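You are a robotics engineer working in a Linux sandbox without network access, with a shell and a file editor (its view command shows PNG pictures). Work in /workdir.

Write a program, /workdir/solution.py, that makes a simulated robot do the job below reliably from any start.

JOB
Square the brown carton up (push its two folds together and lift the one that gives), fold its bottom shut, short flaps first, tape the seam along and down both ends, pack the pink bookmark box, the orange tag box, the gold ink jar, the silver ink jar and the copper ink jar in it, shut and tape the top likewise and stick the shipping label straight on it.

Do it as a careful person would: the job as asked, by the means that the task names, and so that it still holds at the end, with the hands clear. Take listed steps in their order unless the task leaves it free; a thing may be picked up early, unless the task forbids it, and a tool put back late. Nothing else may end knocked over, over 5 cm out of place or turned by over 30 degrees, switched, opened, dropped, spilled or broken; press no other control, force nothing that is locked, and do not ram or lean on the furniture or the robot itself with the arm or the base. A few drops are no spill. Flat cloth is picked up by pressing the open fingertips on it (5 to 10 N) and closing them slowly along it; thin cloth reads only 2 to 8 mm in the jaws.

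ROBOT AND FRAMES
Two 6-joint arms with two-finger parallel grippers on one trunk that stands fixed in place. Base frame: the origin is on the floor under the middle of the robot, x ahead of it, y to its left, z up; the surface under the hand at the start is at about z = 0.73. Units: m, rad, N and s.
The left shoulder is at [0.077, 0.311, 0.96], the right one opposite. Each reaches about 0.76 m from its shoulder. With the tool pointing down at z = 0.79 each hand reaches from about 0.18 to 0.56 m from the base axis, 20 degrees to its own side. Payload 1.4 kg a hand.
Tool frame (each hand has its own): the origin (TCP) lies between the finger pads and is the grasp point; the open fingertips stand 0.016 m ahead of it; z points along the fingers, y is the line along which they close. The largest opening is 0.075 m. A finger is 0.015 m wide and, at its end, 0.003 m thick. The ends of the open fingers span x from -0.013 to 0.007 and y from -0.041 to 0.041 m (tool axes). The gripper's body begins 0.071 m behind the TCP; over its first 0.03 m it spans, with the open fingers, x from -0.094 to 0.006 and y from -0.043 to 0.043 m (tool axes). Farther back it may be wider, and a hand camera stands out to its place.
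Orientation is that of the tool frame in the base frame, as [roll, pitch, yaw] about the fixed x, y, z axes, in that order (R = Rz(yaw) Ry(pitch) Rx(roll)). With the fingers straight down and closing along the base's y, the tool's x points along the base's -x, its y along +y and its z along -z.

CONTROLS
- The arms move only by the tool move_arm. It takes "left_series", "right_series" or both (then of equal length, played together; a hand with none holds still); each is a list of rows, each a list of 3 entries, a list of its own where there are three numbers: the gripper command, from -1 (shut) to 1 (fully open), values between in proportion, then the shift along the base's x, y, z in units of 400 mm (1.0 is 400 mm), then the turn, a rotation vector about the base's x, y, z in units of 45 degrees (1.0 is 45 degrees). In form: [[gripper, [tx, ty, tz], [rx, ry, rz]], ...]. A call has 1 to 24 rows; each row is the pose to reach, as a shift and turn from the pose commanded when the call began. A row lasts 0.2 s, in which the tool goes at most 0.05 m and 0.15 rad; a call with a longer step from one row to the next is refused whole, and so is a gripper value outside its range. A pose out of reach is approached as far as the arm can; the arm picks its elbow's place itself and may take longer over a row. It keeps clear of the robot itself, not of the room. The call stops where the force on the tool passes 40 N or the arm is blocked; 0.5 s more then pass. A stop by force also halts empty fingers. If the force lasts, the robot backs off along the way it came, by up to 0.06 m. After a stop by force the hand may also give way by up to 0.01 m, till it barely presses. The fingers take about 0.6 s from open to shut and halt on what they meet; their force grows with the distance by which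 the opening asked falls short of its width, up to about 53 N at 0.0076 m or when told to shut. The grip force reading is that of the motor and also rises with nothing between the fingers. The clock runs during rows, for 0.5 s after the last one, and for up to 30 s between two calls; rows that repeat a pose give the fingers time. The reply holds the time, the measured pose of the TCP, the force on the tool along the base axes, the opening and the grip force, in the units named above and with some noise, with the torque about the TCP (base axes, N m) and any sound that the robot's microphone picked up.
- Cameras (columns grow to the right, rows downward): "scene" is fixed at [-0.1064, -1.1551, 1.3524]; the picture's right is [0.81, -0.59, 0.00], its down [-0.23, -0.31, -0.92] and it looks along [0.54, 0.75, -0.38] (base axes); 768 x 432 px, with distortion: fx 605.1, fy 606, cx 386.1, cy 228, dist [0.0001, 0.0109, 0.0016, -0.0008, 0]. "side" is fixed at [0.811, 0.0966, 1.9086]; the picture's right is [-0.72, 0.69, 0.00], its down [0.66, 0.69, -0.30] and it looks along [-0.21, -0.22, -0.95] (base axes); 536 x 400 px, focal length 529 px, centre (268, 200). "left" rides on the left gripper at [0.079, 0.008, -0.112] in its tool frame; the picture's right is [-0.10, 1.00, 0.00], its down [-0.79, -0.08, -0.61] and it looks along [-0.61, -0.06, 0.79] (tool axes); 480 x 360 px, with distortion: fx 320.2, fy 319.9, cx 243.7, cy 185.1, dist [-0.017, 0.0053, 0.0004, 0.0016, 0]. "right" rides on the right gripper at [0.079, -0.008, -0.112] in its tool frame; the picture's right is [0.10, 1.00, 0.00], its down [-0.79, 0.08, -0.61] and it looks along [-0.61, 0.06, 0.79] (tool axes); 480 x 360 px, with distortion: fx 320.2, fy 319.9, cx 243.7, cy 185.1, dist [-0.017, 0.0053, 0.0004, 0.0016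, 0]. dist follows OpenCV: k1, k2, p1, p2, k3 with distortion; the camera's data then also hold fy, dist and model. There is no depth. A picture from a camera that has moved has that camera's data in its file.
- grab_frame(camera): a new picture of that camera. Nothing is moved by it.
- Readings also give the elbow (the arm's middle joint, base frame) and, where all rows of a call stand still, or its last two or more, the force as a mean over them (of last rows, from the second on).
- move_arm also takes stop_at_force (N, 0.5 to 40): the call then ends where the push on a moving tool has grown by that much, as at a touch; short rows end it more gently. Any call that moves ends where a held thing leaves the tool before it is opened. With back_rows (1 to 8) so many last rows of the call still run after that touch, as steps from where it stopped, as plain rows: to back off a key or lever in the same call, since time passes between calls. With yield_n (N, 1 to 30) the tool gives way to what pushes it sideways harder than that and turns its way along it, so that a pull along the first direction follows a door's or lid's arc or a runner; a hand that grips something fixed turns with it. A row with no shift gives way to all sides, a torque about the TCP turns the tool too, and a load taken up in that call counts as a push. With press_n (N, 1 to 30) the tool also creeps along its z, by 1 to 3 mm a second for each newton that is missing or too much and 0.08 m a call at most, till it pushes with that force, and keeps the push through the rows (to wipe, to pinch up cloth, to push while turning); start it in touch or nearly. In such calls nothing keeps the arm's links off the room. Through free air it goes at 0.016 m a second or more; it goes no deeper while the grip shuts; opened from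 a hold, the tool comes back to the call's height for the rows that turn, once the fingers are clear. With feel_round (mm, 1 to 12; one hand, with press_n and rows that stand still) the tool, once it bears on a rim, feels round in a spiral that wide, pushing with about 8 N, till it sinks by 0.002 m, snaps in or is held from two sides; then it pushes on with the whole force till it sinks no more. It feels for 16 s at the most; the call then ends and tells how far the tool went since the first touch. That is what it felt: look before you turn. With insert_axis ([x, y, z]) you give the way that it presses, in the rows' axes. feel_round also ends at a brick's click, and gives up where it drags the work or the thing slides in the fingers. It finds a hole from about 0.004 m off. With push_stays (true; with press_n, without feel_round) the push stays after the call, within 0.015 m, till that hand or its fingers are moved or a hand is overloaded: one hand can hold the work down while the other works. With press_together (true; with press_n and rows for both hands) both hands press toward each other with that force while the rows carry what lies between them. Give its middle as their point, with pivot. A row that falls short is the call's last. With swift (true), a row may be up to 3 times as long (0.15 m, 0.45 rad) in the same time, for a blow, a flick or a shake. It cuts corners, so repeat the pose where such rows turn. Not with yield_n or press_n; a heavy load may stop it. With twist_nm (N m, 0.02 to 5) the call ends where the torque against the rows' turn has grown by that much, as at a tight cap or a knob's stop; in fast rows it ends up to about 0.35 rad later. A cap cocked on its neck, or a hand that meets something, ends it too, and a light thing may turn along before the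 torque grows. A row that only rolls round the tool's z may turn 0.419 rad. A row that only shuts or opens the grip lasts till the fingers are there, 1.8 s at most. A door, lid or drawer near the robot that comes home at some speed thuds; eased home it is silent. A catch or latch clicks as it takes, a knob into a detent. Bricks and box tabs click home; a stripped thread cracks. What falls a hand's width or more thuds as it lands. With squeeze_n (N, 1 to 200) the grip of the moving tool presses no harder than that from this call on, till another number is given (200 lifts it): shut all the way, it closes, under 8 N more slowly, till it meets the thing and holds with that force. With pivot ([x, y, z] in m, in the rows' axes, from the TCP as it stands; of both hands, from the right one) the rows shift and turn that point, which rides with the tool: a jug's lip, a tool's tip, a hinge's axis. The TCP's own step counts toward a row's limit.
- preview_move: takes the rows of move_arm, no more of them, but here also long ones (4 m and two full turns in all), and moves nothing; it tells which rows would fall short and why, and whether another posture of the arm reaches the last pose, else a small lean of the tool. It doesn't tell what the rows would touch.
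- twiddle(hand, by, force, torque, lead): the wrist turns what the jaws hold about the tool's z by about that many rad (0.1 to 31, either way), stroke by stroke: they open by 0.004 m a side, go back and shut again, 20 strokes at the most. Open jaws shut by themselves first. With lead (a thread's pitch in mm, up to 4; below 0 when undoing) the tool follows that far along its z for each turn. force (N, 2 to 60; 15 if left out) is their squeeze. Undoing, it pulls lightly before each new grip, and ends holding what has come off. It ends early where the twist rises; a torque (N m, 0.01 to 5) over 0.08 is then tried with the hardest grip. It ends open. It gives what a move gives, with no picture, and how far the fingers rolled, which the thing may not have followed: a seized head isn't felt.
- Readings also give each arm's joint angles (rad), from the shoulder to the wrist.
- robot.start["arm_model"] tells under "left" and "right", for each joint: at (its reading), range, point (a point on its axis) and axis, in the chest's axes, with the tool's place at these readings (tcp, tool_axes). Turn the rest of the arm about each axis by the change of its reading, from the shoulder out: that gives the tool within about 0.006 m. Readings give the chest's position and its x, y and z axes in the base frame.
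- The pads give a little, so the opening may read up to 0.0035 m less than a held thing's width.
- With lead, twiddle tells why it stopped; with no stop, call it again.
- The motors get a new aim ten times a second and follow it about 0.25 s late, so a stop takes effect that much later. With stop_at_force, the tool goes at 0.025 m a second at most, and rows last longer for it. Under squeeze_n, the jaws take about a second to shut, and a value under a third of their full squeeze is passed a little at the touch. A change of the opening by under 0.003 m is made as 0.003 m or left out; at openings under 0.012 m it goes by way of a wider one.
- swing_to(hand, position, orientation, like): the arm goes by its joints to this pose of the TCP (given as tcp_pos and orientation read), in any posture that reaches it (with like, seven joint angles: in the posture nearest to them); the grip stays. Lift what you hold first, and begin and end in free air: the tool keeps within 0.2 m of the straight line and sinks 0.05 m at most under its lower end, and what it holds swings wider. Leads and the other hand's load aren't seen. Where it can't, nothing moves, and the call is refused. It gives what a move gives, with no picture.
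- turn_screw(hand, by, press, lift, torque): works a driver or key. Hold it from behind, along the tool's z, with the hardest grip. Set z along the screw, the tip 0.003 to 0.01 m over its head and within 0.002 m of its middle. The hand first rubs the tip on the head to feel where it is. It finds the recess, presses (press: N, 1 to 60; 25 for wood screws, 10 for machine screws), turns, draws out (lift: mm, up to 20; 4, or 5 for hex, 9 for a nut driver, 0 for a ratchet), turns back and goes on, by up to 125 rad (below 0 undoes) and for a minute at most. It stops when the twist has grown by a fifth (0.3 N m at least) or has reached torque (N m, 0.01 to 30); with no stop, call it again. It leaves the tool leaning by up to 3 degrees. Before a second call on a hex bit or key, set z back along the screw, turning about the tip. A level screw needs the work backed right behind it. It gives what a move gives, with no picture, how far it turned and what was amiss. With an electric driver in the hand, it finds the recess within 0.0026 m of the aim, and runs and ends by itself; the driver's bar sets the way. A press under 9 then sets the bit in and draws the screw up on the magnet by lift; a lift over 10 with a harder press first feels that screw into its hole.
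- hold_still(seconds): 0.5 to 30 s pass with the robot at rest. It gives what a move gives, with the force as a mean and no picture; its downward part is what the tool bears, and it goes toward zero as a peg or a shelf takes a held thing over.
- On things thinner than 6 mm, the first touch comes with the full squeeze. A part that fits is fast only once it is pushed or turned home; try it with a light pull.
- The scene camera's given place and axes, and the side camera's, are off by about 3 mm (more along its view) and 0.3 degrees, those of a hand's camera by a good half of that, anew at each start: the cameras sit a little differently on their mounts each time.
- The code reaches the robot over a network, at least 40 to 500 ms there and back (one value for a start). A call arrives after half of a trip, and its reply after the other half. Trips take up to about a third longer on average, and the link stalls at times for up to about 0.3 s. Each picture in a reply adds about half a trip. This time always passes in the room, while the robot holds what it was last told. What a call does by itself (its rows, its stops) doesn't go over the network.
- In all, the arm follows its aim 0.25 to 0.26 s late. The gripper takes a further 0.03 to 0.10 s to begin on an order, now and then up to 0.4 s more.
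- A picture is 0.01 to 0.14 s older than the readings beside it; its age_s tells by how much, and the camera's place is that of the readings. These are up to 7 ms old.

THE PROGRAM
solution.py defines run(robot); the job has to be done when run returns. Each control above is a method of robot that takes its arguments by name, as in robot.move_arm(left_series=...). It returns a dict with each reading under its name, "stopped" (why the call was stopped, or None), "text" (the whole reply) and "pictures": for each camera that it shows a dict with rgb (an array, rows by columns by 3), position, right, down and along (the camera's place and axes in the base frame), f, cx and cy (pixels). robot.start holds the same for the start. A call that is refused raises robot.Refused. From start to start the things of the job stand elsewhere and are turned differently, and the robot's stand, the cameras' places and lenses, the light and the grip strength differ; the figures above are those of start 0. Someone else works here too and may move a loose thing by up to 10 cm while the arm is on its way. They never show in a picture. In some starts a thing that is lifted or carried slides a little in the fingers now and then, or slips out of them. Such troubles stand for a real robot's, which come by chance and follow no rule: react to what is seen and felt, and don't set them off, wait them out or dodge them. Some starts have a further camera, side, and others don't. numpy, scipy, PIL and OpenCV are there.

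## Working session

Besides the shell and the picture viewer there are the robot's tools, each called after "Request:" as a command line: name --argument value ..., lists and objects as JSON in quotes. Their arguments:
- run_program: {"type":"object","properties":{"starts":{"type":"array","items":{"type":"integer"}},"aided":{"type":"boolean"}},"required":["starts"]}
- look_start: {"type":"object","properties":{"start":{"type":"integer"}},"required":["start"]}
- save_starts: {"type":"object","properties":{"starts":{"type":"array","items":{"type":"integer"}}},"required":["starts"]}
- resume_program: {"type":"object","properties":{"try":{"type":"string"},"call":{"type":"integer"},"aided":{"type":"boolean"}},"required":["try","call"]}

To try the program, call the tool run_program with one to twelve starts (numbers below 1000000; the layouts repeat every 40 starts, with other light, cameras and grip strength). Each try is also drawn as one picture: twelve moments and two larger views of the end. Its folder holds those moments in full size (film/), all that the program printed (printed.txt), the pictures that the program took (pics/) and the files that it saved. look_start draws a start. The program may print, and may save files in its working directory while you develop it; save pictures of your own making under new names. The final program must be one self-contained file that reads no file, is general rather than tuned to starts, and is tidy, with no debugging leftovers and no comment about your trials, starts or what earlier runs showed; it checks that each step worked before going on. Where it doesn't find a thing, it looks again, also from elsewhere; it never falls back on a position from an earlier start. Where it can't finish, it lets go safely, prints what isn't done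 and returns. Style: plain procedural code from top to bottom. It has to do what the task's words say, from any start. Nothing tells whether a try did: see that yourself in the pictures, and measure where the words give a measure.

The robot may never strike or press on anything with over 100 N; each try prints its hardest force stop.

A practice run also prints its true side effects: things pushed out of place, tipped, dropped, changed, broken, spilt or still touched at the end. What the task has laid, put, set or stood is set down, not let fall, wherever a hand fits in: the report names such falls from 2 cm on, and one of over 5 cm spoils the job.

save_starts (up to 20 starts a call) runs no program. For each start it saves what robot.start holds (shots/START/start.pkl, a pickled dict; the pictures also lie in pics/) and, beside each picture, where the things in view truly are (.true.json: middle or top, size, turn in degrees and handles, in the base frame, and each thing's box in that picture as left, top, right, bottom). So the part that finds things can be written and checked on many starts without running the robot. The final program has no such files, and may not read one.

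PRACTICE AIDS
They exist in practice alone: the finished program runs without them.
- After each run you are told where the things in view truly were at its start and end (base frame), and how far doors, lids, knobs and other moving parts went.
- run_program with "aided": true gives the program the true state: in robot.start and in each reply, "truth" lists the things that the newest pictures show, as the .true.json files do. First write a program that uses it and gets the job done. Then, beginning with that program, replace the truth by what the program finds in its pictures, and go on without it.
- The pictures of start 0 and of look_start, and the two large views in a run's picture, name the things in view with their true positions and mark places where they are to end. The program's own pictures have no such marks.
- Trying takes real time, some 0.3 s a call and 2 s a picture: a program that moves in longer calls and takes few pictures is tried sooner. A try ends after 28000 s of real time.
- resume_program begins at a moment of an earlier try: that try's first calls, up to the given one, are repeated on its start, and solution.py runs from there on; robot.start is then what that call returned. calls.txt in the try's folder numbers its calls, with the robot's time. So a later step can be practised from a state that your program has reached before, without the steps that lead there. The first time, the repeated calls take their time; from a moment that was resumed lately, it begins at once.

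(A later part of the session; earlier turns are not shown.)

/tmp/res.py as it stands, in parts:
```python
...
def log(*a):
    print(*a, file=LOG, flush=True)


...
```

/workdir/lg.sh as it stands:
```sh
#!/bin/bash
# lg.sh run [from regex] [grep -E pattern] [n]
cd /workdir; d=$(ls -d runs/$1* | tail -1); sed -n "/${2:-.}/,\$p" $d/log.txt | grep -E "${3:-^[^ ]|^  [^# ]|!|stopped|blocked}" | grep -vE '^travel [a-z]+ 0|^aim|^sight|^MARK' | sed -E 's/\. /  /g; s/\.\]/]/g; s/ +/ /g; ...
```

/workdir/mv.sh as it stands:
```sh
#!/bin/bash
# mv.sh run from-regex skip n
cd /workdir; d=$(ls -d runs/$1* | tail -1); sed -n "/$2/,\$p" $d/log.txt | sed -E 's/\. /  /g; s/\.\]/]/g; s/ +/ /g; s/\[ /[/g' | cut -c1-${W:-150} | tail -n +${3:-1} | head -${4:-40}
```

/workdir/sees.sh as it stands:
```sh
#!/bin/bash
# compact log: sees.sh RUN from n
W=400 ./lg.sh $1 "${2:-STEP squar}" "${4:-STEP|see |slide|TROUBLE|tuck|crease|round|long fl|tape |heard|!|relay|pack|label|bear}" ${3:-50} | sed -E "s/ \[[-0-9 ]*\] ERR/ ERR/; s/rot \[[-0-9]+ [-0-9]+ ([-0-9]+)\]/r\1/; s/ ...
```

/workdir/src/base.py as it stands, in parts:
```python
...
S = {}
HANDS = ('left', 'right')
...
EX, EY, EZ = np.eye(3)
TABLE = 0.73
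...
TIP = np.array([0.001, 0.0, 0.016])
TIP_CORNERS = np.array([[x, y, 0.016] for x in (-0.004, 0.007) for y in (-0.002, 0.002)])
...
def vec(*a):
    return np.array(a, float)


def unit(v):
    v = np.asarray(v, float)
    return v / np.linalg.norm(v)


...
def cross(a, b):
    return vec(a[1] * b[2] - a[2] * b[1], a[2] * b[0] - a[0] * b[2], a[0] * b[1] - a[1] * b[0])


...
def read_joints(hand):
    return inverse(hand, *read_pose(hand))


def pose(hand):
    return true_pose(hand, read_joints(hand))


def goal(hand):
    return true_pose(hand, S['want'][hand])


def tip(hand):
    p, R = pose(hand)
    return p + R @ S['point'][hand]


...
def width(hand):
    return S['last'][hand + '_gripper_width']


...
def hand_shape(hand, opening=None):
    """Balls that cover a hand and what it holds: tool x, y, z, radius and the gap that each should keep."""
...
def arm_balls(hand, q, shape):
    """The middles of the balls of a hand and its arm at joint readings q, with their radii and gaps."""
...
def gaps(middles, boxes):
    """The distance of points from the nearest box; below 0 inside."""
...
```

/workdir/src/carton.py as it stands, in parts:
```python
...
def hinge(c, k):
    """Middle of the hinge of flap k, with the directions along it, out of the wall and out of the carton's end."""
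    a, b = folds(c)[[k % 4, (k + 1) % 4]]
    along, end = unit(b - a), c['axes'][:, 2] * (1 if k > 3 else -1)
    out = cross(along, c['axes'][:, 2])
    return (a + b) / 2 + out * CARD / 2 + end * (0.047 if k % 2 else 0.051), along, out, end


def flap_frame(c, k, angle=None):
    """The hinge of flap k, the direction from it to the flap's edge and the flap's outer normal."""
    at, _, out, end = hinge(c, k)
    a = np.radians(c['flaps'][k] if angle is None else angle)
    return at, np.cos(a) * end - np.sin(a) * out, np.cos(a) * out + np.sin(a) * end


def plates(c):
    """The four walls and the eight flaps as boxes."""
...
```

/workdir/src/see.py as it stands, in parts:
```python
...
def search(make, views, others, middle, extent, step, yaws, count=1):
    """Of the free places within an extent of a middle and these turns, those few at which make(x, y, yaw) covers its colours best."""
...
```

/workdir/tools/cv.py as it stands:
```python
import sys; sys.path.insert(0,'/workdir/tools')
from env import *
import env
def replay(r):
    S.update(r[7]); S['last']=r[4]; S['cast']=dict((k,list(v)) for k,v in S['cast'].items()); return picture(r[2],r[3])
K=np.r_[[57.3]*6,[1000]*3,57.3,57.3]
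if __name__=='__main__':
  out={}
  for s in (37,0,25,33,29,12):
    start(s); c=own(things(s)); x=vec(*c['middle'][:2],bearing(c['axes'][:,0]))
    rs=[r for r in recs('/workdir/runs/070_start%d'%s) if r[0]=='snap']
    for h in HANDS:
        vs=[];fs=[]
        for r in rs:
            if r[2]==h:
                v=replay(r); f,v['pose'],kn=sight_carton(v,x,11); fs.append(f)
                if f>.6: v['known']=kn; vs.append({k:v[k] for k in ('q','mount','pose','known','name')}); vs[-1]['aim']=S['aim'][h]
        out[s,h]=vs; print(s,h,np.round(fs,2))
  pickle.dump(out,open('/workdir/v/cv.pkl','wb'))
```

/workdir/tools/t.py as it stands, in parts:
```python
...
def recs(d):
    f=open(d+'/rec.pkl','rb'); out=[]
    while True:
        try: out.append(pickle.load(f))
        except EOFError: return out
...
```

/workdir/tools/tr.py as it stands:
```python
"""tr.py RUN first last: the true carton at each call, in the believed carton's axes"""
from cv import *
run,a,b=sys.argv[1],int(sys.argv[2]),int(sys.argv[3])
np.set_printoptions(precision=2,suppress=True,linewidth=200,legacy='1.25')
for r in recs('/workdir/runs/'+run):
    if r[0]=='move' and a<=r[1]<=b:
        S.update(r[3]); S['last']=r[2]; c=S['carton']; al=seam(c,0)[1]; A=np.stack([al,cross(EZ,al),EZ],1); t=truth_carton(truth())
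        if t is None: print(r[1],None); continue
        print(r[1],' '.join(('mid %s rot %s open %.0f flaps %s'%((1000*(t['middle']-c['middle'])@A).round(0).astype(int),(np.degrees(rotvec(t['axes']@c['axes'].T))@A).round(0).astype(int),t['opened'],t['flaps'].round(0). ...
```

```bash
cd /workdir; W=120 ./mv.sh 098_start205 "^slide" 1 26; sed -n 1,30p tools/tq.py; ls runs/098_start205/film
```

```text
slide cost 2.0 [0.4273 -0.2253 0.7361] 99 -> [0.36 -0.2373 0.7361] 80 [0.36 -0.2373 80 ] [0.185 0 0 ]
travel left 0.003 [0.068 0.025]
 #55 l [388 -23 760] e [-7 -2 -3] F [1 -1 0] w0.0/39 
travel right 0.003 [0.052 0.024]
 #56 r [460 -433 762] e [0 -0 -1] F [1 -1 1] w0.0/43 
 flat [0.4221 -0.2248 99.2745] 0.96 ERR -12 -2 -0
 #59 l [393 -29 741] e [-3 -2 -0] F [-2 2 1] w0.0/40 
 #59 r [457 -424 741] e [-2 3 0] F [-1 -0 2] w0.0/44 
 #60 l [398 -27 741] e [2 0 -0] F [0 -1 2] w0.0/40 
 #60 r [462 -428 743] e [3 -1 2] F [-2 2 2] w0.0/43 
 #61 l [397 -26 732] e [1 2 -1] F [-2 1 2] w0.0/40 
 #61 r [464 -429 736] e [5 -3 3] F [-1 0 2] w0.0/44 
 #62 l [396 -28 733] e [0 -1 0] F [-1 1 1] w0.0/40 
 #62 r [457 -424 731] e [-2 1 -2] F [0 -2 4] w0.0/44 
 #63 l [400 -48 736] e [1 0 3] F [-3 2 2] w0.0/39 
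 #63 r [457 -413 731] e [1 -8 -1] F [1 -5 2] w0.0/43 
 #64 l [404 -60 744] e [5 -12 11] F [-2 2 2] w0.0/40 
 #64 r [451 -394 731] e [-5 11 -2] F [2 -2 -2] w0.0/43 
 span -33
 #65 l [397 -36 734] e [-1 -1 -2] F [3 -1 -1] w0.0/39 
 #65 r [458 -422 737] e [1 -3 1] F [-2 2 2] w0.0/43 
 #66 l [394 -20 757] e [-1 1 -5] F [2 -2 -2] w0.0/40 
 #66 r [458 -431 756] e [-2 1 -7] F [0 2 -2] w0.0/44 
 flat [0.4199 -0.1994 96.5334] 0.94 ERR -12 7 0
squaring here 24.4 there 0.8 [0.36 -0.2373 80 ]
slide cost 2.7 [0.4199 -0.1994 0.7361] 97 -> [0.36 -0.2373 0.7361] 80 [0.36 -0.2373 80 ] [0.185 0 0 ]
from cv import *
run,a,b=sys.argv[1],int(sys.argv[2]),int(sys.argv[3])
np.set_printoptions(precision=1,suppress=True,linewidth=200,legacy='1.25')
for r in recs('/workdir/runs/'+run):
    if r[0]=='move' and a<=r[1]<=b:
        S.update(r[3]); S['last']=r[2]
        print(r[1],' | '.join('%s tq %s lead %.0f F %.0f q %s'%(h[0],(S['aim'][h]-read_joints(h))*STIFF,1000*np.linalg.norm(forward(h,S['aim'][h])[0]-read_pose(h)[0]),np.linalg.norm(r[2][h+'_wrist_force']),S['aim'][h] if r[1]==b else '') for h in sys.argv[4:]), (r[2]['stopped'] or '')[:100])
00_0s.png
01_18s.png
02_52s.png
03_75s.png
04_100s.png
05_146s.png
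06_173s.png
07_187s.png
08_216s.png
09_235s.png
10_278s.png
11_331s.png
```

```bash
cd /workdir; cat tools/cv.py | head -30; cat > tools/sl.py <<'E'
from cv import *
import glob,re
np.set_printoptions(precision=0,suppress=True,linewidth=200,legacy='1.25')
for d in sorted(sum([glob.glob('/workdir/runs/'+a+'*') for a in sys.argv[1:]],[])):
    L=open(d+'/log.txt').read().split('\n'); want={}
    for i,l in enumerate(L):
        if l.startswith('slide') and '0.736' in l:
            blk=[]
            for m in L[i+1:]:
                if m.startswith(('squaring','STEP','slide','TROUBLE')): break
                blk.append(m)
            j=[k for k,m in enumerate(blk) if 'span' in m]
            if not j: continue
            n=int(re.search(r'#(\d+)',[m for m in blk[:j[0]] if '#' in m][-1]).group(1))
            want[n]=[int(blk[k].split()[1]) for k in j]
    prev=None
    for r in recs(d):
        if r[0]=='move' and r[1]>max(list(want)+[0]): break
        if r[0]=='move' and r[1]+2 in want or r[0]=='move' and r[1]+1 in want or r[0]=='move' and r[1] in want:
            S.update(r[3]); S['last']=r[2]
            if r[1]+2 in want:
                u=unit((tip('left')-tip('right'))*vec(1,1,0)); txt=[]; zs={h:[] for h in HANDS}
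                for h,into in (('left',-u),('right',u)):
                    p,R=goal(h); C=p+TIP_CORNERS@R.T
                    lead_=C[(C@into).argmax()]
                    txt.append('%s lean %3.0f side %3.0f x.into %.1f ramp %.1f'%(h[0],np.degrees(np.arctan2(R[:,2]@into,-R[2,2])),np.degrees(np.arcsin(R[:,2]@cross(EZ,into))),R[:,0]@into,1000*(lead_[2]-C[:,2].min())))
            for h in HANDS:
                p,R=pose(h); zs[h].append(round(1000*((p+TIP_CORNERS@R.T)[:,2].min()-TABLE)))
            if r[1] in want: print(d[-3:],r[1],' | '.join(t+' z%s'%zs[h] for t,h in zip(txt,HANDS)),want[r[1]])
E
cd tools; python3 sl.py 095 098
```

```text
import sys; sys.path.insert(0,'/workdir/tools')
from env import *
import env
def replay(r):
    S.update(r[7]); S['last']=r[4]; S['cast']=dict((k,list(v)) for k,v in S['cast'].items()); return picture(r[2],r[3])
K=np.r_[[57.3]*6,[1000]*3,57.3,57.3]
if __name__=='__main__':
  out={}
  for s in (37,0,25,33,29,12):
    start(s); c=own(things(s)); x=vec(*c['middle'][:2],bearing(c['axes'][:,0]))
    rs=[r for r in recs('/workdir/runs/070_start%d'%s) if r[0]=='snap']
    for h in HANDS:
        vs=[];fs=[]
        for r in rs:
            if r[2]==h:
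                v=replay(r); f,v['pose'],kn=sight_carton(v,x,11); fs.append(f)
                if f>.6: v['known']=kn; vs.append({k:v[k] for k in ('q','mount','pose','known','name')}); vs[-1]['aim']=S['aim'][h]
        out[s,h]=vs; print(s,h,np.round(fs,2))
  pickle.dump(out,open('/workdir/v/cv.pkl','wb'))
111 64 l lean  39 side  10 x.into -0.0 ramp 5.1 z[0, 0, 2] | r lean  27 side -30 x.into 0.5 ramp 2.3 z[0, 0, 0] [-4, -4, -4, -4]
130 66 l lean  40 side  -3 x.into -0.3 ramp 4.8 z[1, 1, 2] | r lean  14 side -38 x.into 0.9 ramp 3.8 z[1, 1, 1] [-3, -3, -4, -7]
141 65 l lean  40 side   1 x.into -0.2 ramp 4.8 z[1, 2, 7] | r lean  31 side -26 x.into 0.4 ramp 2.3 z[0, -2, -1] [-26]
141 79 l lean  40 side   1 x.into -0.5 ramp 6.5 z[1, -1, 1] | r lean  31 side -26 x.into 0.9 ramp 5.8 z[1, 0, 0] [-7, -9, -27]
141 95 l lean  30 side   4 x.into 0.1 ramp 2.0 z[2, -2, 0] | r lean  39 side  -9 x.into 0.5 ramp 7.5 z[2, 2, 2] [-5, -7, -9, -11]
200 66 l lean  38 side  15 x.into -0.2 ramp 6.7 z[2, 0, 0] | r lean  31 side -26 x.into 0.1 ramp 1.8 z[0, -2, -2] [-5, -5, -6, -8]
201 62 l lean  37 side -17 x.into -0.5 ramp 2.6 z[0, 1, 1] | r lean   1 side -30 x.into 0.5 ramp 1.0 z[-4, -2, -3] [5, 0, -4, -3]
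202 65 l lean  40 side   5 x.into -0.2 ramp 5.1 z[1, 1, 6] | r lean  23 side -34 x.into 0.3 ramp 1.8 z[-1, -1, -1] [-24]
202 79 l lean  40 side   6 x.into -0.1 ramp 5.1 z[0, 0, 1] | r lean  34 side -22 x.into 0.3 ramp 2.4 z[-2, -1, -1] [-9, -46]
202 93 l lean   3 side  30 x.into 0.6 ramp 1.3 z[3, -1, 0] | r lean  15 side -38 x.into 0.9 ramp 3.8 z[0, 1, 1] [5, 5, 5, 5]
204 64 l lean  38 side  14 x.into 0.1 ramp 2.4 z[1, 2, 3] | r lean  31 side -27 x.into 0.5 ramp 7.3 z[2, 2, 2] [-2, -5, -26]
205 64 l lean  39 side   9 x.into -0.1 ramp 5.1 z[0, 3, 11] | r lean  26 side -31 x.into 0.5 ramp 2.3 z[-2, -1, -2] [-33]
205 78 l lean  33 side  23 x.into 0.0 ramp 1.8 z[2, 3, 9] | r lean  13 side -38 x.into 0.9 ramp 3.8 z[1, -1, -1] [-23]
205 91 l lean  22 side  35 x.into 0.3 ramp 1.7 z[1, 2, 12] | r lean  14 side -38 x.into 0.9 ramp 3.8 z[1, -1, -1] [-33]
205 103 l lean   0 side   0 x.into 0.6 ramp 0.0 z[19, 19, 20] | r lean  29 side -28 x.into 0.7 ramp 6.8 z[4, 1, 2] [4, 2, -35]
206 63 l lean  40 side  -6 x.into -0.6 ramp 6.7 z[2, 2, 14] | r lean  -1 side -30 x.into 0.8 ramp 3.5 z[3, 3, 3] [-14, -45]
206 78 l lean  28 side -10 x.into -0.3 ramp 2.0 z[0, -2, -2] | r lean   2 side -40 x.into 0.6 ramp 5.6 z[3, 3, 3] [8, 7, 3, 2]
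209 68 l lean  38 side  13 x.into 0.1 ramp 2.4 z[2, 0, 0] | r lean  17 side -37 x.into 0.8 ramp 5.6 z[-2, 0, 0] [-5, -5, -5, -5]
211 65 l lean  39 side  -8 x.into -0.5 ramp 4.8 z[1, 2, 12] | r lean   9 side -39 x.into 0.4 ramp 6.7 z[6, 5, 4] [-13, -28]
212 64 l lean  40 side   6 x.into -0.1 ramp 5.1 z[0, -1, 0] | r lean   8 side -39 x.into 0.3 ramp 1.0 z[2, -3, -3] [-1, -3, -3, -2]
214 65 l lean  38 side  14 x.into 0.1 ramp 2.4 z[1, 0, 0] | r lean  31 side -27 x.into 0.4 ramp 2.3 z[1, 0, 0] [-4, -4, -4, -5]
```

```bash
cd /workdir; W=170 ./mv.sh 098_start207 "see #77" 1 44 | grep -v travel | cut -c1-170; cd tools; python3 tr.py 098_start207 78 92 | cut -c1-150
```

```text
 see #77 0 ['sc'] found 0.63 [466 -159 809] yaw 80 open 80 [-1 0 -2 0 0 0 0 1] ERR [-2 -2 1] rot [-1 0 -0] open 1 flaps [0 0 0 -0 0 0 0 -0]
 #78 l [476 -45 732] e [3 3 -3] F [6 5 5] w0.0/41 
 #78 r [440 -294 874] e [3 13 0] F [-4 -2 2] w0.0/44 
 #79 l [462 -60 731] e [22 20 -4] F [-1 0 1] w0.0/42 stopped in row 5 (left hand): the force on the tool passed its limit a
 #79 r [451 -317 873] e [-11 24 -1] F [2 -1 1] w0.0/44 stopped in row 5 (left hand): the force on the tool passed its limit a
 #80 l [443 -81 731] e [36 31 -4] F [-1 -1 0] w0.0/41 stopped in row 7 (left hand): the force on the tool passed its limit a
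 #80 r [466 -339 871] e [-20 24 -2] F [4 -2 2] w0.0/43 stopped in row 7 (left hand): the force on the tool passed its limit a
 #81 l [381 -148 735] e [6 -3 0] F [1 -1 -2] w0.0/41 
 #81 r [487 -351 872] e [-19 20 -2] F [-4 0 -1] w0.0/44 
 #82 l [374 -138 739] e [-1 7 -13] F [-0 0 -0] w0.0/42 
 #82 r [461 -318 865] e [-25 20 -14] F [5 -1 1] w0.0/44 
 #83 l [371 -133 734] e [-4 12 -17] F [-2 2 -2] w0.0/41 
 #83 r [456 -296 870] e [-11 8 -4] F [5 -4 3] w0.0/44 
 #84 l [371 -132 734] e [-4 12 -18] F [-2 3 -1] w0.0/41 
 #84 r [461 -284 871] e [12 -12 12] F [5 -8 6] w0.0/43 
 #85 l [369 -130 734] e [-6 15 -18] F [-4 9 -3] w0.0/42 
 #85 r [461 -279 867] e [27 -33 32] F [8 -17 14] w0.0/43 
 #86 l [369 -129 734] e [-6 15 -18] F [-4 9 -4] w0.0/41 
 #86 r [461 -278 868] e [28 -32 33] F [8 -18 14] w0.0/43 
 #87 l [367 -129 734] e [-8 16 -18] F [-1 3 1] w0.0/42 
 #87 r [461 -280 871] e [12 -7 12] F [-2 -3 2] w0.0/44 
 #88 l [367 -129 734] e [-8 15 -18] F [-0 2 -0] w0.0/42 
 #88 r [466 -300 880] e [-1 4 4] F [-4 0 -0] w0.0/44 
 #89 l [368 -130 734] e [-7 15 -18] F [1 1 -0] w0.0/41 
 #89 r [478 -322 890] e [-2 5 3] F [-4 -0 -1] w0.0/44 
 #90 l [368 -130 734] e [-7 15 -17] F [0 2 0] w0.0/41 
 #90 r [486 -335 900] e [-1 3 3] F [-3 0 0] w0.0/43 
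 #91 l [354 -108 782] e [-1 2 0] F [1 -2 -2] w0.0/41 
 #91 r [502 -367 911] e [-5 5 4] F [-5 1 -2] w0.0/44 
aim left 0.0 [0.23 -0.77 -0.59] 0.44
 #92 l [336 -37 961] e [-28 -7 -32] F [-0 -1 -1] w0.0/41 
 #93 l [367 -27 995] e [3 3 1] F [-1 0 -1] w0.0/42 
 see #95 0 ['sc', 'le'] found 0.73 [441 -263 788] yaw 118 open 46 [2 2 -1 -1 0 2 -0 1] ERR [-6 -4 -1] rot [0 0 -0] open -1 flaps [0 0 0 -0 0 0 0 -0]
 #96 l [386 362 991] e [1 4 1] F [3 0 1] w0.0/41 
TROUBLE 96 the carton does not stay square
 #97 r [504 -373 912] e [-5 5 4] F [-4 2 0] w0.0/44 
 #98 r [506 -373 942] e [-4 5 4] F [-6 1 -1] w0.0/43 
 #99 l [385 362 990] e [0 4 0] F [2 0 0] w0.0/41 
 #100 l [386 362 1020] e [1 4 -0] F [-3 0 -4] w0.0/41 
 #101 l [385 361 989] e [0 4 -1] F [3 0 2] w0.0/42 
78 mid [ 8 1 -1] rot [0 0 2] open 80 flaps [0 0 0 0 0 0 0 0]  rx [-1.  -0.  -0.2] lx [ 0.5 -0.9 -0. ]
79 mid [29 2 -1] rot [0 0 8] open 79 flaps [0 0 0 0 0 0 0 0]  rx [-1.  -0.1 -0.2] lx [ 0.5 -0.9 -0. ]
80 mid [49 4 -2] rot [ 0 0 15] open 78 flaps [0 0 0 0 0 0 0 0]  rx [-0.9 -0.3 -0.1] lx [ 0.6 -0.8 -0. ]
81 mid [ 89 -10 1] rot [ 0 1 37] open 90 flaps [0 0 0 0 0 0 0 0]  rx [-0.8 -0.6 -0. ] lx [ 0.7 -0.8 -0. ]
82 mid [ 61 -32 31] rot [ 4 -14 38] open 91 flaps [0 0 0 0 0 0 0 0]  rx [-0.8 -0.6 -0.1] lx [ 0.7 -0.8  0. ]
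83 mid [ 39 -48 54] rot [ 9 -32 38] open 80 flaps [0 0 0 0 0 0 0 0]  rx [-0.7 -0.6 -0.2] lx [ 0.7 -0.8  0. ]
84 mid [ 27 -53 45] rot [ 8 -30 39] open 93 flaps [0 0 0 0 2 3 0 0]  rx [-0.7 -0.5 -0.4] lx [ 0.7 -0.8  0. ]
85 mid [ 26 -54 37] rot [ 7 -26 38] open 100 flaps [0 0 0 0 1 4 0 0]  rx [-0.7 -0.5 -0.5] lx [ 0.6 -0.8  0. ]
86 mid [ 25 -54 38] rot [ 7 -27 38] open 100 flaps [0 0 0 0 1 4 0 0]  rx [-0.7 -0.5 -0.5] lx [ 0.6 -0.8  0. ]
87 mid [ 25 -53 39] rot [ 7 -27 38] open 97 flaps [0 0 0 0 1 2 0 0]  rx [-0.7 -0.5 -0.4] lx [ 0.6 -0.8  0. ]
88 mid [ 49 -37 30] rot [ 4 -17 38] open 89 flaps [0 0 0 0 0 1 0 0]  rx [-0.7 -0.6 -0.3] lx [ 0.6 -0.8  0. ]
89 mid [ 61 -27 33] rot [ 4 -17 38] open 77 flaps [0 0 0 0 0 1 0 0]  rx [-0.8 -0.6 -0.2] lx [ 0.6 -0.8  0. ]
90 mid [ 70 -21 24] rot [ 3 -12 38] open 75 flaps [0 0 0 0 0 1 0 0]  rx [-0.8 -0.6 -0.2] lx [ 0.6 -0.8  0. ]
91 mid [102 -2 -20] rot [ 0 0 39] open 47 flaps [0 0 0 0 0 1 0 0]  rx [-0.8 -0.6 -0.2] lx [ 0.6 -0.8  0. ]
92 mid [ 18 5 -21] rot [ 0 0 -1] open 47 flaps [0 0 0 0 0 0 0 0]  rx [-1.   0.  -0.2] lx [-0.9  0.3 -0.4]
```

```bash
cd /workdir; for s in 206 213 212; do echo == $s; ./sees.sh 098_start$s "STEP standing" 24 "STEP|see |slide|round|tuck|TROUBLE|!|held|stopped"; done
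```

```text
== 206
STEP standing it on its top 128 263.7
 see #131 0 [sc, le] 0.82 [422 -247 809] yaw 118 open 84 ERR [-5 -1 0] r0 open 0 flaps [0 0 0 0 0 0 0 0]
round cost 2.6
TROUBLE 136 the fingers missed the flap
STEP standing it on its top 142 295.4
 see #145 0 [sc, le] 0.84 [443 -254 808] yaw 124 open 79 ERR [-6 -2 0] r0 open 0 flaps [0 0 -1 -1 0 0 0 0]
round cost 3.3
TROUBLE 150 the fingers missed the flap
STEP standing it on its top 156 328.6
 see #159 0 [sc, le] 0.89 [459 -253 807] yaw 131 open 77 ERR [-7 -2 0] r0 open 0 flaps [0 0 -1 -1 0 0 0 0]
round cost 3.6
 see #172 0 [sc, le] 0.78 [424 -201 857] yaw 5 open 74 ERR [-6 -3 1] r0 open 0 flaps [1 0 -1 0 0 0 0 0]
round cost 0.3
 see #185 0 [sc, le] 0.73 [428 -205 857] yaw -47 open 77 ERR [-6 -2 1] r0 open 0 flaps [1 0 -1 0 0 0 0 0]
STEP shutting and taping the bottom 187 411.1
 #196 r [480 -645 970] e [69 -11 187] F [0 1 -1] w0.0/36 stopped in row 7 (right hand): the held thing left the tool; the comma
 ! heard: thud
TROUBLE 196 the right arm was stopped on its way
STEP shutting and taping the bottom 202 437.8
TROUBLE 205 a pose is out of the right arms reach
STEP shutting and taping the bottom 211 452.9
TROUBLE 211 a pose is out of the right arms reach
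== 213
STEP standing it on its top 99 213.9
 see #102 0 [sc, le] 0.79 [426 -245 811] yaw 117 open 83 ERR [-3 1 3] r0 open 0 flaps [0 0 0 0 0 0 0 0]
round cost 2.1
TROUBLE 107 the fingers missed the flap
STEP standing it on its top 113 243.0
 see #116 0 [sc, le] 0.81 [442 -291 808] yaw 125 open 78 ERR [-3 -1 1] r0 open 0 flaps [0 0 -1 0 0 0 0 0]
round cost 3.6
TROUBLE 121 the fingers missed the flap
STEP standing it on its top 127 273.1
 see #130 0 [sc, le] 0.80 [462 -295 806] yaw 133 open 75 ERR [-4 1 -1] r0 open 0 flaps [0 0 -1 -2 0 0 0 0]
round cost 4.9
 see #141 0 [sc, le] 0.75 [432 -234 806] yaw 126 open 74 ERR [-4 0 0] r0 open 0 flaps [1 0 -1 0 0 0 0 0]
round cost 3.6
 see #153 0 [sc, le] 0.78 [431 -232 805] yaw 127 open 72 ERR [-3 0 0] r0 open 0 flaps [1 0 -1 0 0 0 0 0]
round cost 4.2
 see #165 0 [sc, le] 0.79 [431 -230 805] yaw 127 open 71 ERR [-4 0 0] r0 open 0 flaps [1 0 -1 0 0 0 0 0]
round cost 4.4
 see #177 0 [sc, le] 0.82 [430 -230 804] yaw 126 open 71 ERR [-3 1 0] r-1 open 0 flaps [1 0 -1 -1 0 0 0 0]
round cost 5.2
 see #189 0 [sc, le] 0.81 [431 -232 804] yaw 126 open 70 ERR [-4 0 0] r0 open 0 flaps [1 0 -1 0 0 0 0 0]
round cost 5.7
 see #201 0 [sc, le] 0.83 [433 -231 804] yaw 126 open 69 ERR [-3 1 0] r0 open 0 flaps [1 0 -1 -1 0 0 0 0]
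round cost 6.5
TROUBLE 210 the carton does not come to stand where it should
== 212
STEP standing it on its top 113 236.7
 see #116 0 [sc, le] 0.84 [445 -246 809] yaw 112 open 89 ERR [-5 -5 0] r0 open 0 flaps [0 0 0 0 0 0 0 0]
round cost 4.0
 see #129 0 [sc, le] 0.71 [442 -176 857] yaw 10 open 80 ERR [-8 -9 1] r0 open -1 flaps [0 0 0 1 0 0 0 0]
round cost 0.1
 see #142 0 [sc, le] 0.67 [444 -205 857] yaw -46 open 81 ERR [-4 -4 1] r-1 open 0 flaps [0 0 1 1 0 0 0 0]
STEP shutting and taping the bottom 144 315.0
 see #162 0 [sc, le] 0.81 [443 -205 857] yaw -46 open 81 ERR [-5 -5 1] r-1 open 0 flaps [0 0 1 1 1 0 0 0]
tuck 3 cost 3.7
 held lag 2
TROUBLE 182 the flap does not fold
STEP shutting and taping the bottom 188 391.5
 see #191 0 [sc, le] 0.72 [474 -239 857] yaw -47 open 85 ERR [-7 -5 1] r0 open 1 flaps [0 0 -2 26 1 0 2 0]
round cost 0.0
 see #203 0 [sc, le] 0.74 [444 -195 857] yaw -44 open 85 ERR [-6 -7 1] r0 open 1 flaps [0 -1 -1 26 2 0 2 0]
tuck 3 cost 4.8
TROUBLE 208 the fingers missed the flap
STEP shutting and taping the bottom 214 447.2
 see #217 0 [sc, le] 0.72 [443 -195 857] yaw -44 open 85 ERR [-7 -7 1] r0 open 2 flaps [0 -1 -1 26 2 0 1 0]
tuck 3 cost 4.7
TROUBLE 222 the fingers missed the flap
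```

```bash
cd /workdir; W=150 ./mv.sh 098_start213 "STEP standing" 7 9;  W=150 ./mv.sh 098_start206 "STEP standing" 7 9; cd tools; python3 tr.py 098_start213 103 107 | cut -c1-100; cat tr.py hv.py | head -60
```

```text
 #103 l [384 359 988] e [-1 1 -2] F [3 0 2] w0.0/37 
round cost 2.1 [7]
travel right 0.003 [0.033 0.019]
 #104 r [334 -416 808] e [-3 3 -2] F [1 -1 0] w35.0/0 
 #105 r [337 -421 811] e [1 -2 0] F [0 2 1] w35.0/0 
 #106 r [398 -383 803] e [1 2 -2] F [-2 1 1] w35.0/0 
 #107 r [402 -386 806] e [5 -1 1] F [-2 1 1] w0.0/0 
TROUBLE 107 the fingers missed the flap
 #108 r [402 -386 806] e [5 -1 1] F [-1 1 2] w0.0/0 
 #132 l [384 360 989] e [-1 3 -1] F [3 1 1] w0.0/40 
round cost 2.6 [3]
travel right 0.003 [0.035 0.017]
 #133 r [333 -423 804] e [-1 1 -4] F [1 1 1] w35.0/0 
 #134 r [335 -424 809] e [1 -0 1] F [1 2 -1] w35.0/0 
 #135 r [391 -384 800] e [-3 4 -3] F [-2 0 2] w35.0/0 
 #136 r [395 -387 802] e [1 1 -1] F [-1 0 2] w0.0/10 
TROUBLE 136 the fingers missed the flap
 #137 r [395 -387 802] e [1 1 -1] F [-2 0 3] w0.0/11 
103 mid [ 3 2 -3] rot [0 0 0] open 83 flaps [0 0 0 0 0 0 0 0]  rx [-1.  -0.  -0.2] lx [-0.3 -0.9 -0.
104 mid [ 3 2 -3] rot [0 0 0] open 83 flaps [0 0 0 0 0 0 0 0]  rx [-0.1 -0.3 -1. ] lx [-0.3 -0.9 -0.
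105 mid [ 3 2 -3] rot [0 0 0] open 83 flaps [0 0 0 0 0 0 0 0]  rx [-0.1 -0.3 -1. ] lx [-0.3 -0.9 -0.
106 mid [ 9 11 -3] rot [0 0 5] open 80 flaps [0 0 0 0 0 0 0 0]  rx [-0.1 -0.3 -1. ] lx [-0.3 -0.9 -0
107 mid [13 11 -3] rot [0 0 6] open 79 flaps [0 0 0 0 0 0 0 0]  rx [-0.1 -0.3 -1. ] lx [-0.3 -0.9 -0
"""tr.py RUN first last: the true carton at each call, in the believed carton's axes"""
from cv import *
run,a,b=sys.argv[1],int(sys.argv[2]),int(sys.argv[3])
np.set_printoptions(precision=2,suppress=True,linewidth=200,legacy='1.25')
for r in recs('/workdir/runs/'+run):
    if r[0]=='move' and a<=r[1]<=b:
        S.update(r[3]); S['last']=r[2]; c=S['carton']; al=seam(c,0)[1]; A=np.stack([al,cross(EZ,al),EZ],1); t=truth_carton(truth())
        if t is None: print(r[1],None); continue
        print(r[1],' '.join(('mid %s rot %s open %.0f flaps %s'%((1000*(t['middle']-c['middle'])@A).round(0).astype(int),(np.degrees(rotvec(t['axes']@c['axes'].T))@A).round(0).astype(int),t['opened'],t['flaps'].round(0).astype(int))).split()), ' rx',(pose('right')[1][:,0]@A).round(1),'lx',(pose('left')[1][:,0]@A).round(1))
"""hover views replayed"""
import glob
from cv import *
import env
for d in sorted(glob.glob('/workdir/runs/07[1-9]*')+glob.glob('/workdir/runs/08[0-2]*')+[g for a in sys.argv[1:] for g in glob.glob('/workdir/runs/'+a)]):
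    prev=None; k=0
    for r in recs(d):
        if r[0]=='snap' and r[2] in HANDS and r[4][r[2]+'_gripper_width']>0.045 and r[7].get('at') and 'home' in r[7]:
            v=replay(r); t=tip(r[2])
            if t[2]>0.87: continue
            def mid(n): return S['at'][n][:2]+(heading(S['at'][n][2])[:2]*-0.08 if n=='gun' else 0)
            name=min([n for n in S['at'] if n in SIZES or n=='gun'],key=lambda n:np.linalg.norm(mid(n)-t[:2]))
            if np.linalg.norm(mid(name)-t[:2])>0.05 or name not in S['things']: continue
            k+=1
            if k>7: break
            out=[]
            env.log=lambda *a: out.append(a); env.error=lambda *a:''
            x,s=fit_thing(name,S['at'][name],[v])
            print(d[-12:],r[1],name,'sure %.2f'%s,out[-1][3],out[-1][4],(1000*(x-S['at'][name])[:2]).round(0),round((x-S['at'][name])[2]))
```

```bash
cd /workdir/tools; cat > hd.py <<'E'
"""hd.py RUN hand n... : hand in the frame of the nearest flap, and gaps to the plates"""
from cv import *
run,h=sys.argv[1:3]; ns=[int(a) for a in sys.argv[3:]]
np.set_printoptions(precision=2,suppress=True,linewidth=200,legacy='1.25')
for r in recs('/workdir/runs/'+run):
    if r[0]=='move' and r[1] in ns:
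        S.update(r[3]); S['last']=r[2]; c=S['carton']; p,R=pose(h); t=p+R@TIP
        k=min(range(8),key=lambda k:gaps(t[None],[plates(c)[4+k]])[0]); at,reach,normal=flap_frame(c,k); A=np.stack([hinge(c,k)[1],reach,normal],1)
        m,rad,_=arm_balls(h,read_joints(h),hand_shape(h,width(h)))
        g=[(gaps(m,[b])-rad) for b in plates(c)]
        print(r[1],'flap',k,'tip',(1000*(t-at)@A).round(0),'z',R[:,2]@A,'y',R[:,1]@A,'x',R[:,0]@A,'near',[(i,int(1000*x.min()),int(x.argmin())) for i,x in enumerate(g) if x.min()<0.02],'q',read_joints(h))
E
python3 hd.py 098_start213 right 105 106 119 120 133 134; python3 hd.py 098_start206 right 134 135;  python3 hd.py 098_start212 right 119 120; for s in 206 213 212 214 209; do grep -m3 -E "^calib|fault" ../runs/098_start$s/log.txt | cut -c1-200; done; cat ../src/survey.py
```

```text
105 flap 3 tip [ -1. 113.   2.] z [ 0.26 -0.96  0.  ] y [ 0.02  0.   -1.  ] x [0.96 0.26 0.02] near [] q [-0.92  0.46  2.5  -0.16  1.3  -0.94]
106 flap 3 tip [ 7. 41. -1.] z [ 0.27 -0.96 -0.01] y [ 0.    0.01 -1.  ] x [0.96 0.27 0.  ] near [(6, 5, 43), (7, 12, 64)] q [-0.67  0.59  2.52 -0.77  1.14 -0.43]
119 flap 3 tip [ -1. 113.  -1.] z [ 0.26 -0.97 -0.  ] y [-0.  0. -1.] x [ 0.97  0.26 -0.  ] near [] q [-0.94  0.72  1.93  0.64  1.33 -1.33]
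120 flap 3 tip [12. 43. -7.] z [ 0.27 -0.96 -0.01] y [-0.02  0.01 -1.  ] x [ 0.96  0.27 -0.01] near [(6, 6, 43), (7, 7, 64)] q [-0.74  0.71  2.11 -0.13  1.27 -0.7 ]
133 flap 3 tip [15. 43. -4.] z [ 0.27 -0.96 -0.01] y [-0.02  0.01 -1.  ] x [ 0.96  0.27 -0.01] near [(6, 8, 43), (7, 10, 64)] q [-0.69  0.94  1.57  0.62  1.34 -1.11]
134 flap 3 tip [14. 43. -5.] z [ 0.27 -0.96 -0.  ] y [-0.02 -0.   -1.  ] x [ 0.96  0.27 -0.02] near [(6, 10, 43), (7, -1, 0)] q [-0.69  0.93  1.59  0.58  1.34 -1.07]
134 flap 3 tip [ -1. 112.   0.] z [ 0.26 -0.97 -0.  ] y [ 0.  0. -1.] x [0.97 0.26 0.  ] near [] q [-0.92  0.46  2.51 -0.09  1.27 -1.16]
135 flap 3 tip [ 9. 44. -5.] z [ 0.27 -0.96 -0.01] y [-0.01  0.01 -1.  ] x [ 0.96  0.27 -0.01] near [(6, 9, 43), (7, 10, 64)] q [-0.67  0.57  2.58 -0.81  1.12 -0.58]
119 flap 3 tip [ 21. 111.   5.] z [ 0.41 -0.91  0.01] y [ 0.03  0.   -1.  ] x [0.91 0.41 0.03] near [] q [-0.87  0.34  2.76 -0.59  1.06 -0.83]
120 flap 3 tip [31. 41. -4.] z [ 0.41 -0.91  0.01] y [ 0.01  0.   -1.  ] x [0.91 0.41 0.01] near [(6, 3, 59), (7, 7, 64)] q [-0.58  0.5   2.72 -0.99  0.86 -0.47]
   fault [ -0.3  -0.3  -0.1  -3.9   1.9   2.4 -21.1  -3.9   0.3  -0.1  -0.1]
   fault [ 0.1  0.6  0.2  0.5 -1.4  2.1 -0.2  2.7 -1.9  0.3 -0.9]
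   fault [  0.9  -0.2   1.6  -7.7  -1.7  -2.6 -27.3   1.7   1.6   0.   -0.6]
   fault [ 0.5  0.3 -0.4  4.5 -0.4 -1.3 12.3 -1.  -4.5  0.5  0.1]
   fault [ 0.5  0.3 -0.   0.1 -0.9 -3.2  0.4 -1.8 -1.6  0.1 -0.1]
   fault [ 0.4  0.3  1.   2.3 -1.  -0.7  8.3 -1.4 -2.4  0.1 -0.8]
   fault [  0.7   0.4   0.6  -4.6  -0.6   3.2 -17.6  -2.7   1.4  -0.4  -0.9]
   fault [ 0.5  0.2  0.3  0.6 -0.7  1.6  0.1 -2.4 -1.   0.1 -0.2]
   fault [-0.3  0.2  0.2  1.3  1.2  2.   5.8 -2.2 -0.9  0.1  0. ]
   fault [ 0.3 -0.4  1.2  1.8 -0.9  1.9 11.  -2.3 -3.3 -0.2  0.1]


# ---------------------------------------------------------------- calibration

FAULT_SPREAD = vec(0.02, 0.035, 0.035, 0.07, 0.07, 0.1, 0.018, 0.014, 0.004, 0.012, 0.012)


def vantage_points(hand, parts, count):
    """Joint angles, as different as can be, from which a hand's camera sees the flat carton."""
    at, axes = camera_mount(hand)
    sight, outline = unit(axes @ vec(0, -0.17, 1)), np.vstack(vertices(parts))
    R = np.concatenate([tool_axes()] * 3)
    p = outline.mean(0) - np.repeat([0.3, 0.36, 0.43], len(tool_axes()))[:, None] * (R @ sight) - R @ at
    local = ((outline - p[:, None]) @ R - at) @ axes
    shown = ((np.abs(local[..., 0]) < 0.72 * local[..., 2]) & (np.abs(local[..., 1] + 0.12 * local[..., 2]) < 0.42 * local[..., 2])).mean(1)
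    good = (pose_costs(hand, p, R, obstacles(), S['want'][OTHER[hand]], 0) < 1.0) & (p[:, 2] > TABLE + 0.15) & ((R @ sight)[:, 2] < -0.55) & (shown > 0.75)
    q = joints(hand, p[good], R[good])
    if len(q) < count:
        raise Trouble('the %s camera cannot be brought over the carton' % hand)
    chosen = [q[((R @ sight)[good, 2] - shown[good]).argmin()]]
    while len(chosen) < count:
        chosen.append(q[np.min([np.linalg.norm((q - c) * vec(2, 1.5, 1.5, 1.2, 1.2, 0.6), axis=1) for c in chosen], 0).argmax()])
    for i in range(1, count):
        chosen[i:] = sorted(chosen[i:], key=lambda c: np.abs(c - chosen[i - 1]).max())
    return chosen


def sight_carton(view, x, wide):
    """Corrects a view's pose by the flat carton; the pose may be off by wide degrees. Gives the share of the outline found, the pose and what is known of it."""
    p, R = view['pose']
    grid = np.linspace(-wide, wide, 15)
    spins = np.array([from_rotvec(R @ np.radians([a, b, c])) for a in grid for b in grid for c in grid[1::2]])
    scores = cover(view, flat_parts(x, 'warm'), lambda points: p + (points - p) @ spins, 0.012)
    view = dict(view, pose=(p, spins[np.argmax(scores)] @ R))
    balance(view, flat_parts(x))
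    if view['name'] not in S['cast']:
        return 0, view['pose'], None
    parts, slop = flat_parts(x), (0.02, 0.06) if view['name'] in HANDS else (0.008, 0.005)
    _, found, change, information = refine(lambda _: parts, vec(), vec(), [view], [], [slop], (0.02, 0.012, 0.007, 0.004, 0.003, 0.002), 0.005)
    return found, nudged(view['pose'], change), information[:6, :6]


def fit_fault(hand, views):
    """The arm's faults that explain best where its camera was found to be."""
    def misses(fault):
        poses = [within(true_pose(hand, view['q'], fault), view['mount']) for view in views]
        return np.concatenate([view['weight'] @ np.r_[p - view['pose'][0], rotvec(R @ view['pose'][1].T)] for view, (p, R) in zip(views, poses)] + [fault / FAULT_SPREAD])

    S['fault'][hand] = least_squares(misses, S['fault'][hand], x_scale=FAULT_SPREAD, loss='soft_l1', f_scale=2).x


def calibrate(hand, x):
    """Looks at the flat carton from several postures and learns how the arm's readings differ from where its hand is.
    Gives the carton's place and turn, with its two ends told apart."""
    views, S['grip'][hand], S['fault'][hand] = [], -1, np.zeros(11)
    for q in vantage_points(hand, flat_parts(x), 8):
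        travel(hand, true_pose(hand, q), roughly=True)
        view = picture(hand)
        ways = [x] if views else [x, x + vec(0, 0, 180)]
        (found, view['pose'], information), way = max(((sight_carton(view, way, 11 if len(views) < 3 else 5), way) for way in ways), key=lambda r: r[0][0])
        log('sight', hand, round(found, 2), way)
        if found > 0.6:
            x = way
            view['weight'] = np.linalg.inv(np.linalg.cholesky(4 * np.linalg.inv(information) + np.diag(np.repeat([0.001, 0.003], 3) ** 2)))
            views.append(view)
            fit_fault(hand, views)
    log('   fault', np.round(S['fault'][hand] * np.r_[[57.3] * 6, [1000] * 3, 57.3, 57.3], 1))
    if len(views) < 5:
        raise Trouble('the %s camera does not see the flat carton well' % hand)
    return x


def find_flat(views):
    """The flat carton's place and turn, and the share of its outline that the views show."""
    step, yaws, _ = SEARCH['flat']
    x = search(lambda x: flat_parts(x, 'warm'), views, [], vec(0.48, -0.2), (0.25, 0.35), step, yaws)[0]
    for view in views:
        balance(view, flat_parts(x))
    return max((refine(flat_parts, x + vec(0, 0, a), vec(0.02, 0.02, 5), views, [], slops(views), (0.015, 0.008, 0.004, 0.003))[:2] for a in (0, 180)), key=lambda fit: fit[1])


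def see_flat(views):
    """Whether the carton lies flat about where it was; if so, its place is noted."""
    c = S['carton']
    x = vec(*c['middle'][:2], bearing(c['axes'][:, 0]))
    for start in [x] + search(lambda x: flat_parts(x, 'warm'), views, [], x, (0.15, 0.15), 0.012, x[2] + np.arange(-48, 49, 8)):
        x, found = refine(flat_parts, start, vec(0.02, 0.02, 5), views, known('carton'), slops(views), (0.015, 0.008, 0.004, 0.003))[:2]
        log('  flat', x, round(found, 2), error('flat', x))
        if found > 0.72:
            note_carton(flat_carton(x))
            return True
    return False


def table_edge(views):
    """Where the table's front edge runs: the line across the base's x, before the tray, at which the views' brightness steps most."""
    xs, ys = corners(S['things']['tray'])[:, 0].min() + np.arange(-0.09, -0.012, 0.002), np.arange(-0.65, 0.35, 0.02)
    points, scores = np.stack(np.broadcast_arrays(xs[:, None], ys, TABLE), -1), 0
    for view in views:
        before, behind = [sample(view['look'], pixels(view, points + side * EX)[0]) for side in (-0.004, 0.004)]
        shown = in_sight(view, points.reshape(-1, 3), known()).reshape(points.shape[:2])
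        step = cv2.blur((behind - before) / (behind + before + 1)[..., :1] * shown[..., None], (7, 1))
        scores += np.minimum(np.linalg.norm(step, axis=-1), 0.2).sum(1)
    log('edge', xs[scores.argmax()], xs[-1], (scores / scores.max() * 9).astype(int)[::3])
    return xs[scores.argmax()]


def fence():
    """Keeps the arms off the back of the table and off what lies left of the tray, where other people's things stand."""
    side = corners(S['things']['tray'])[:, 1].max()
    S['things']['beyond'] = [box([S['edge'] + 0.72, 0, TABLE], np.eye(3), [0.25, 1, 0.3]), box([0.7, side + 0.34, TABLE], np.eye(3), [0.5, 0.3, 0.11])]


def survey():
    """Calibrates the arms and cameras on the flat carton and finds the things of the job."""
    S['things'], S['nudge'], S['cast'] = {'beyond': [box([0.7, 0, TABLE], np.eye(3), [0.5, 1, 0.11])]}, {}, {}
    for hand in HANDS:
        park(hand)
    fixed = [picture(name) for name in S['fixed']]
    x, found = find_flat(fixed)
    if found < SEARCH['flat'][2]:
        x, found = find_flat([look_down(vec(0.45, -0.2, 0))])
    log('flat', x, found, error('flat', x))
    if found < SEARCH['flat'][2]:
        raise Trouble('the flat carton is not to be found')
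    S['things']['beyond'].append(box([x[0] + 0.55, 0, 0.9], np.eye(3), [0.25, 1, 0.2]))
    views = []
    for hand, spots in (('right', [(0.05, -0.33)]), ('left', [(-0.04, 0.34), (0.14, 0.3)])):
        x = calibrate(hand, x)
        views += [look_down(vec(x[0] + ahead, x[1] + aside, 0), hand=hand) for ahead, aside in spots]
    for view in fixed:
        _, (p, R), _ = sight_carton(view, x, 1)
        S['nudge'][view['name']] = np.r_[p - view['pose'][0], rotvec(R @ view['pose'][1].T)]
    views += [picture(name) for name in S['fixed']]
    note_carton(flat_carton(x))
    if not see_flat(views[3:]) or np.linalg.norm((S['carton']['middle'] - x)[:2]) > 0.008:
        raise Trouble('the flat carton was moved')
    for name in ('gun', 'label', 'tray') + tuple(SIZES)[:3] + ('copper', 'silver'):
        seek(name, views)
    S['edge'], S['home'] = table_edge(views), S['at']['gun']
    fence()
```

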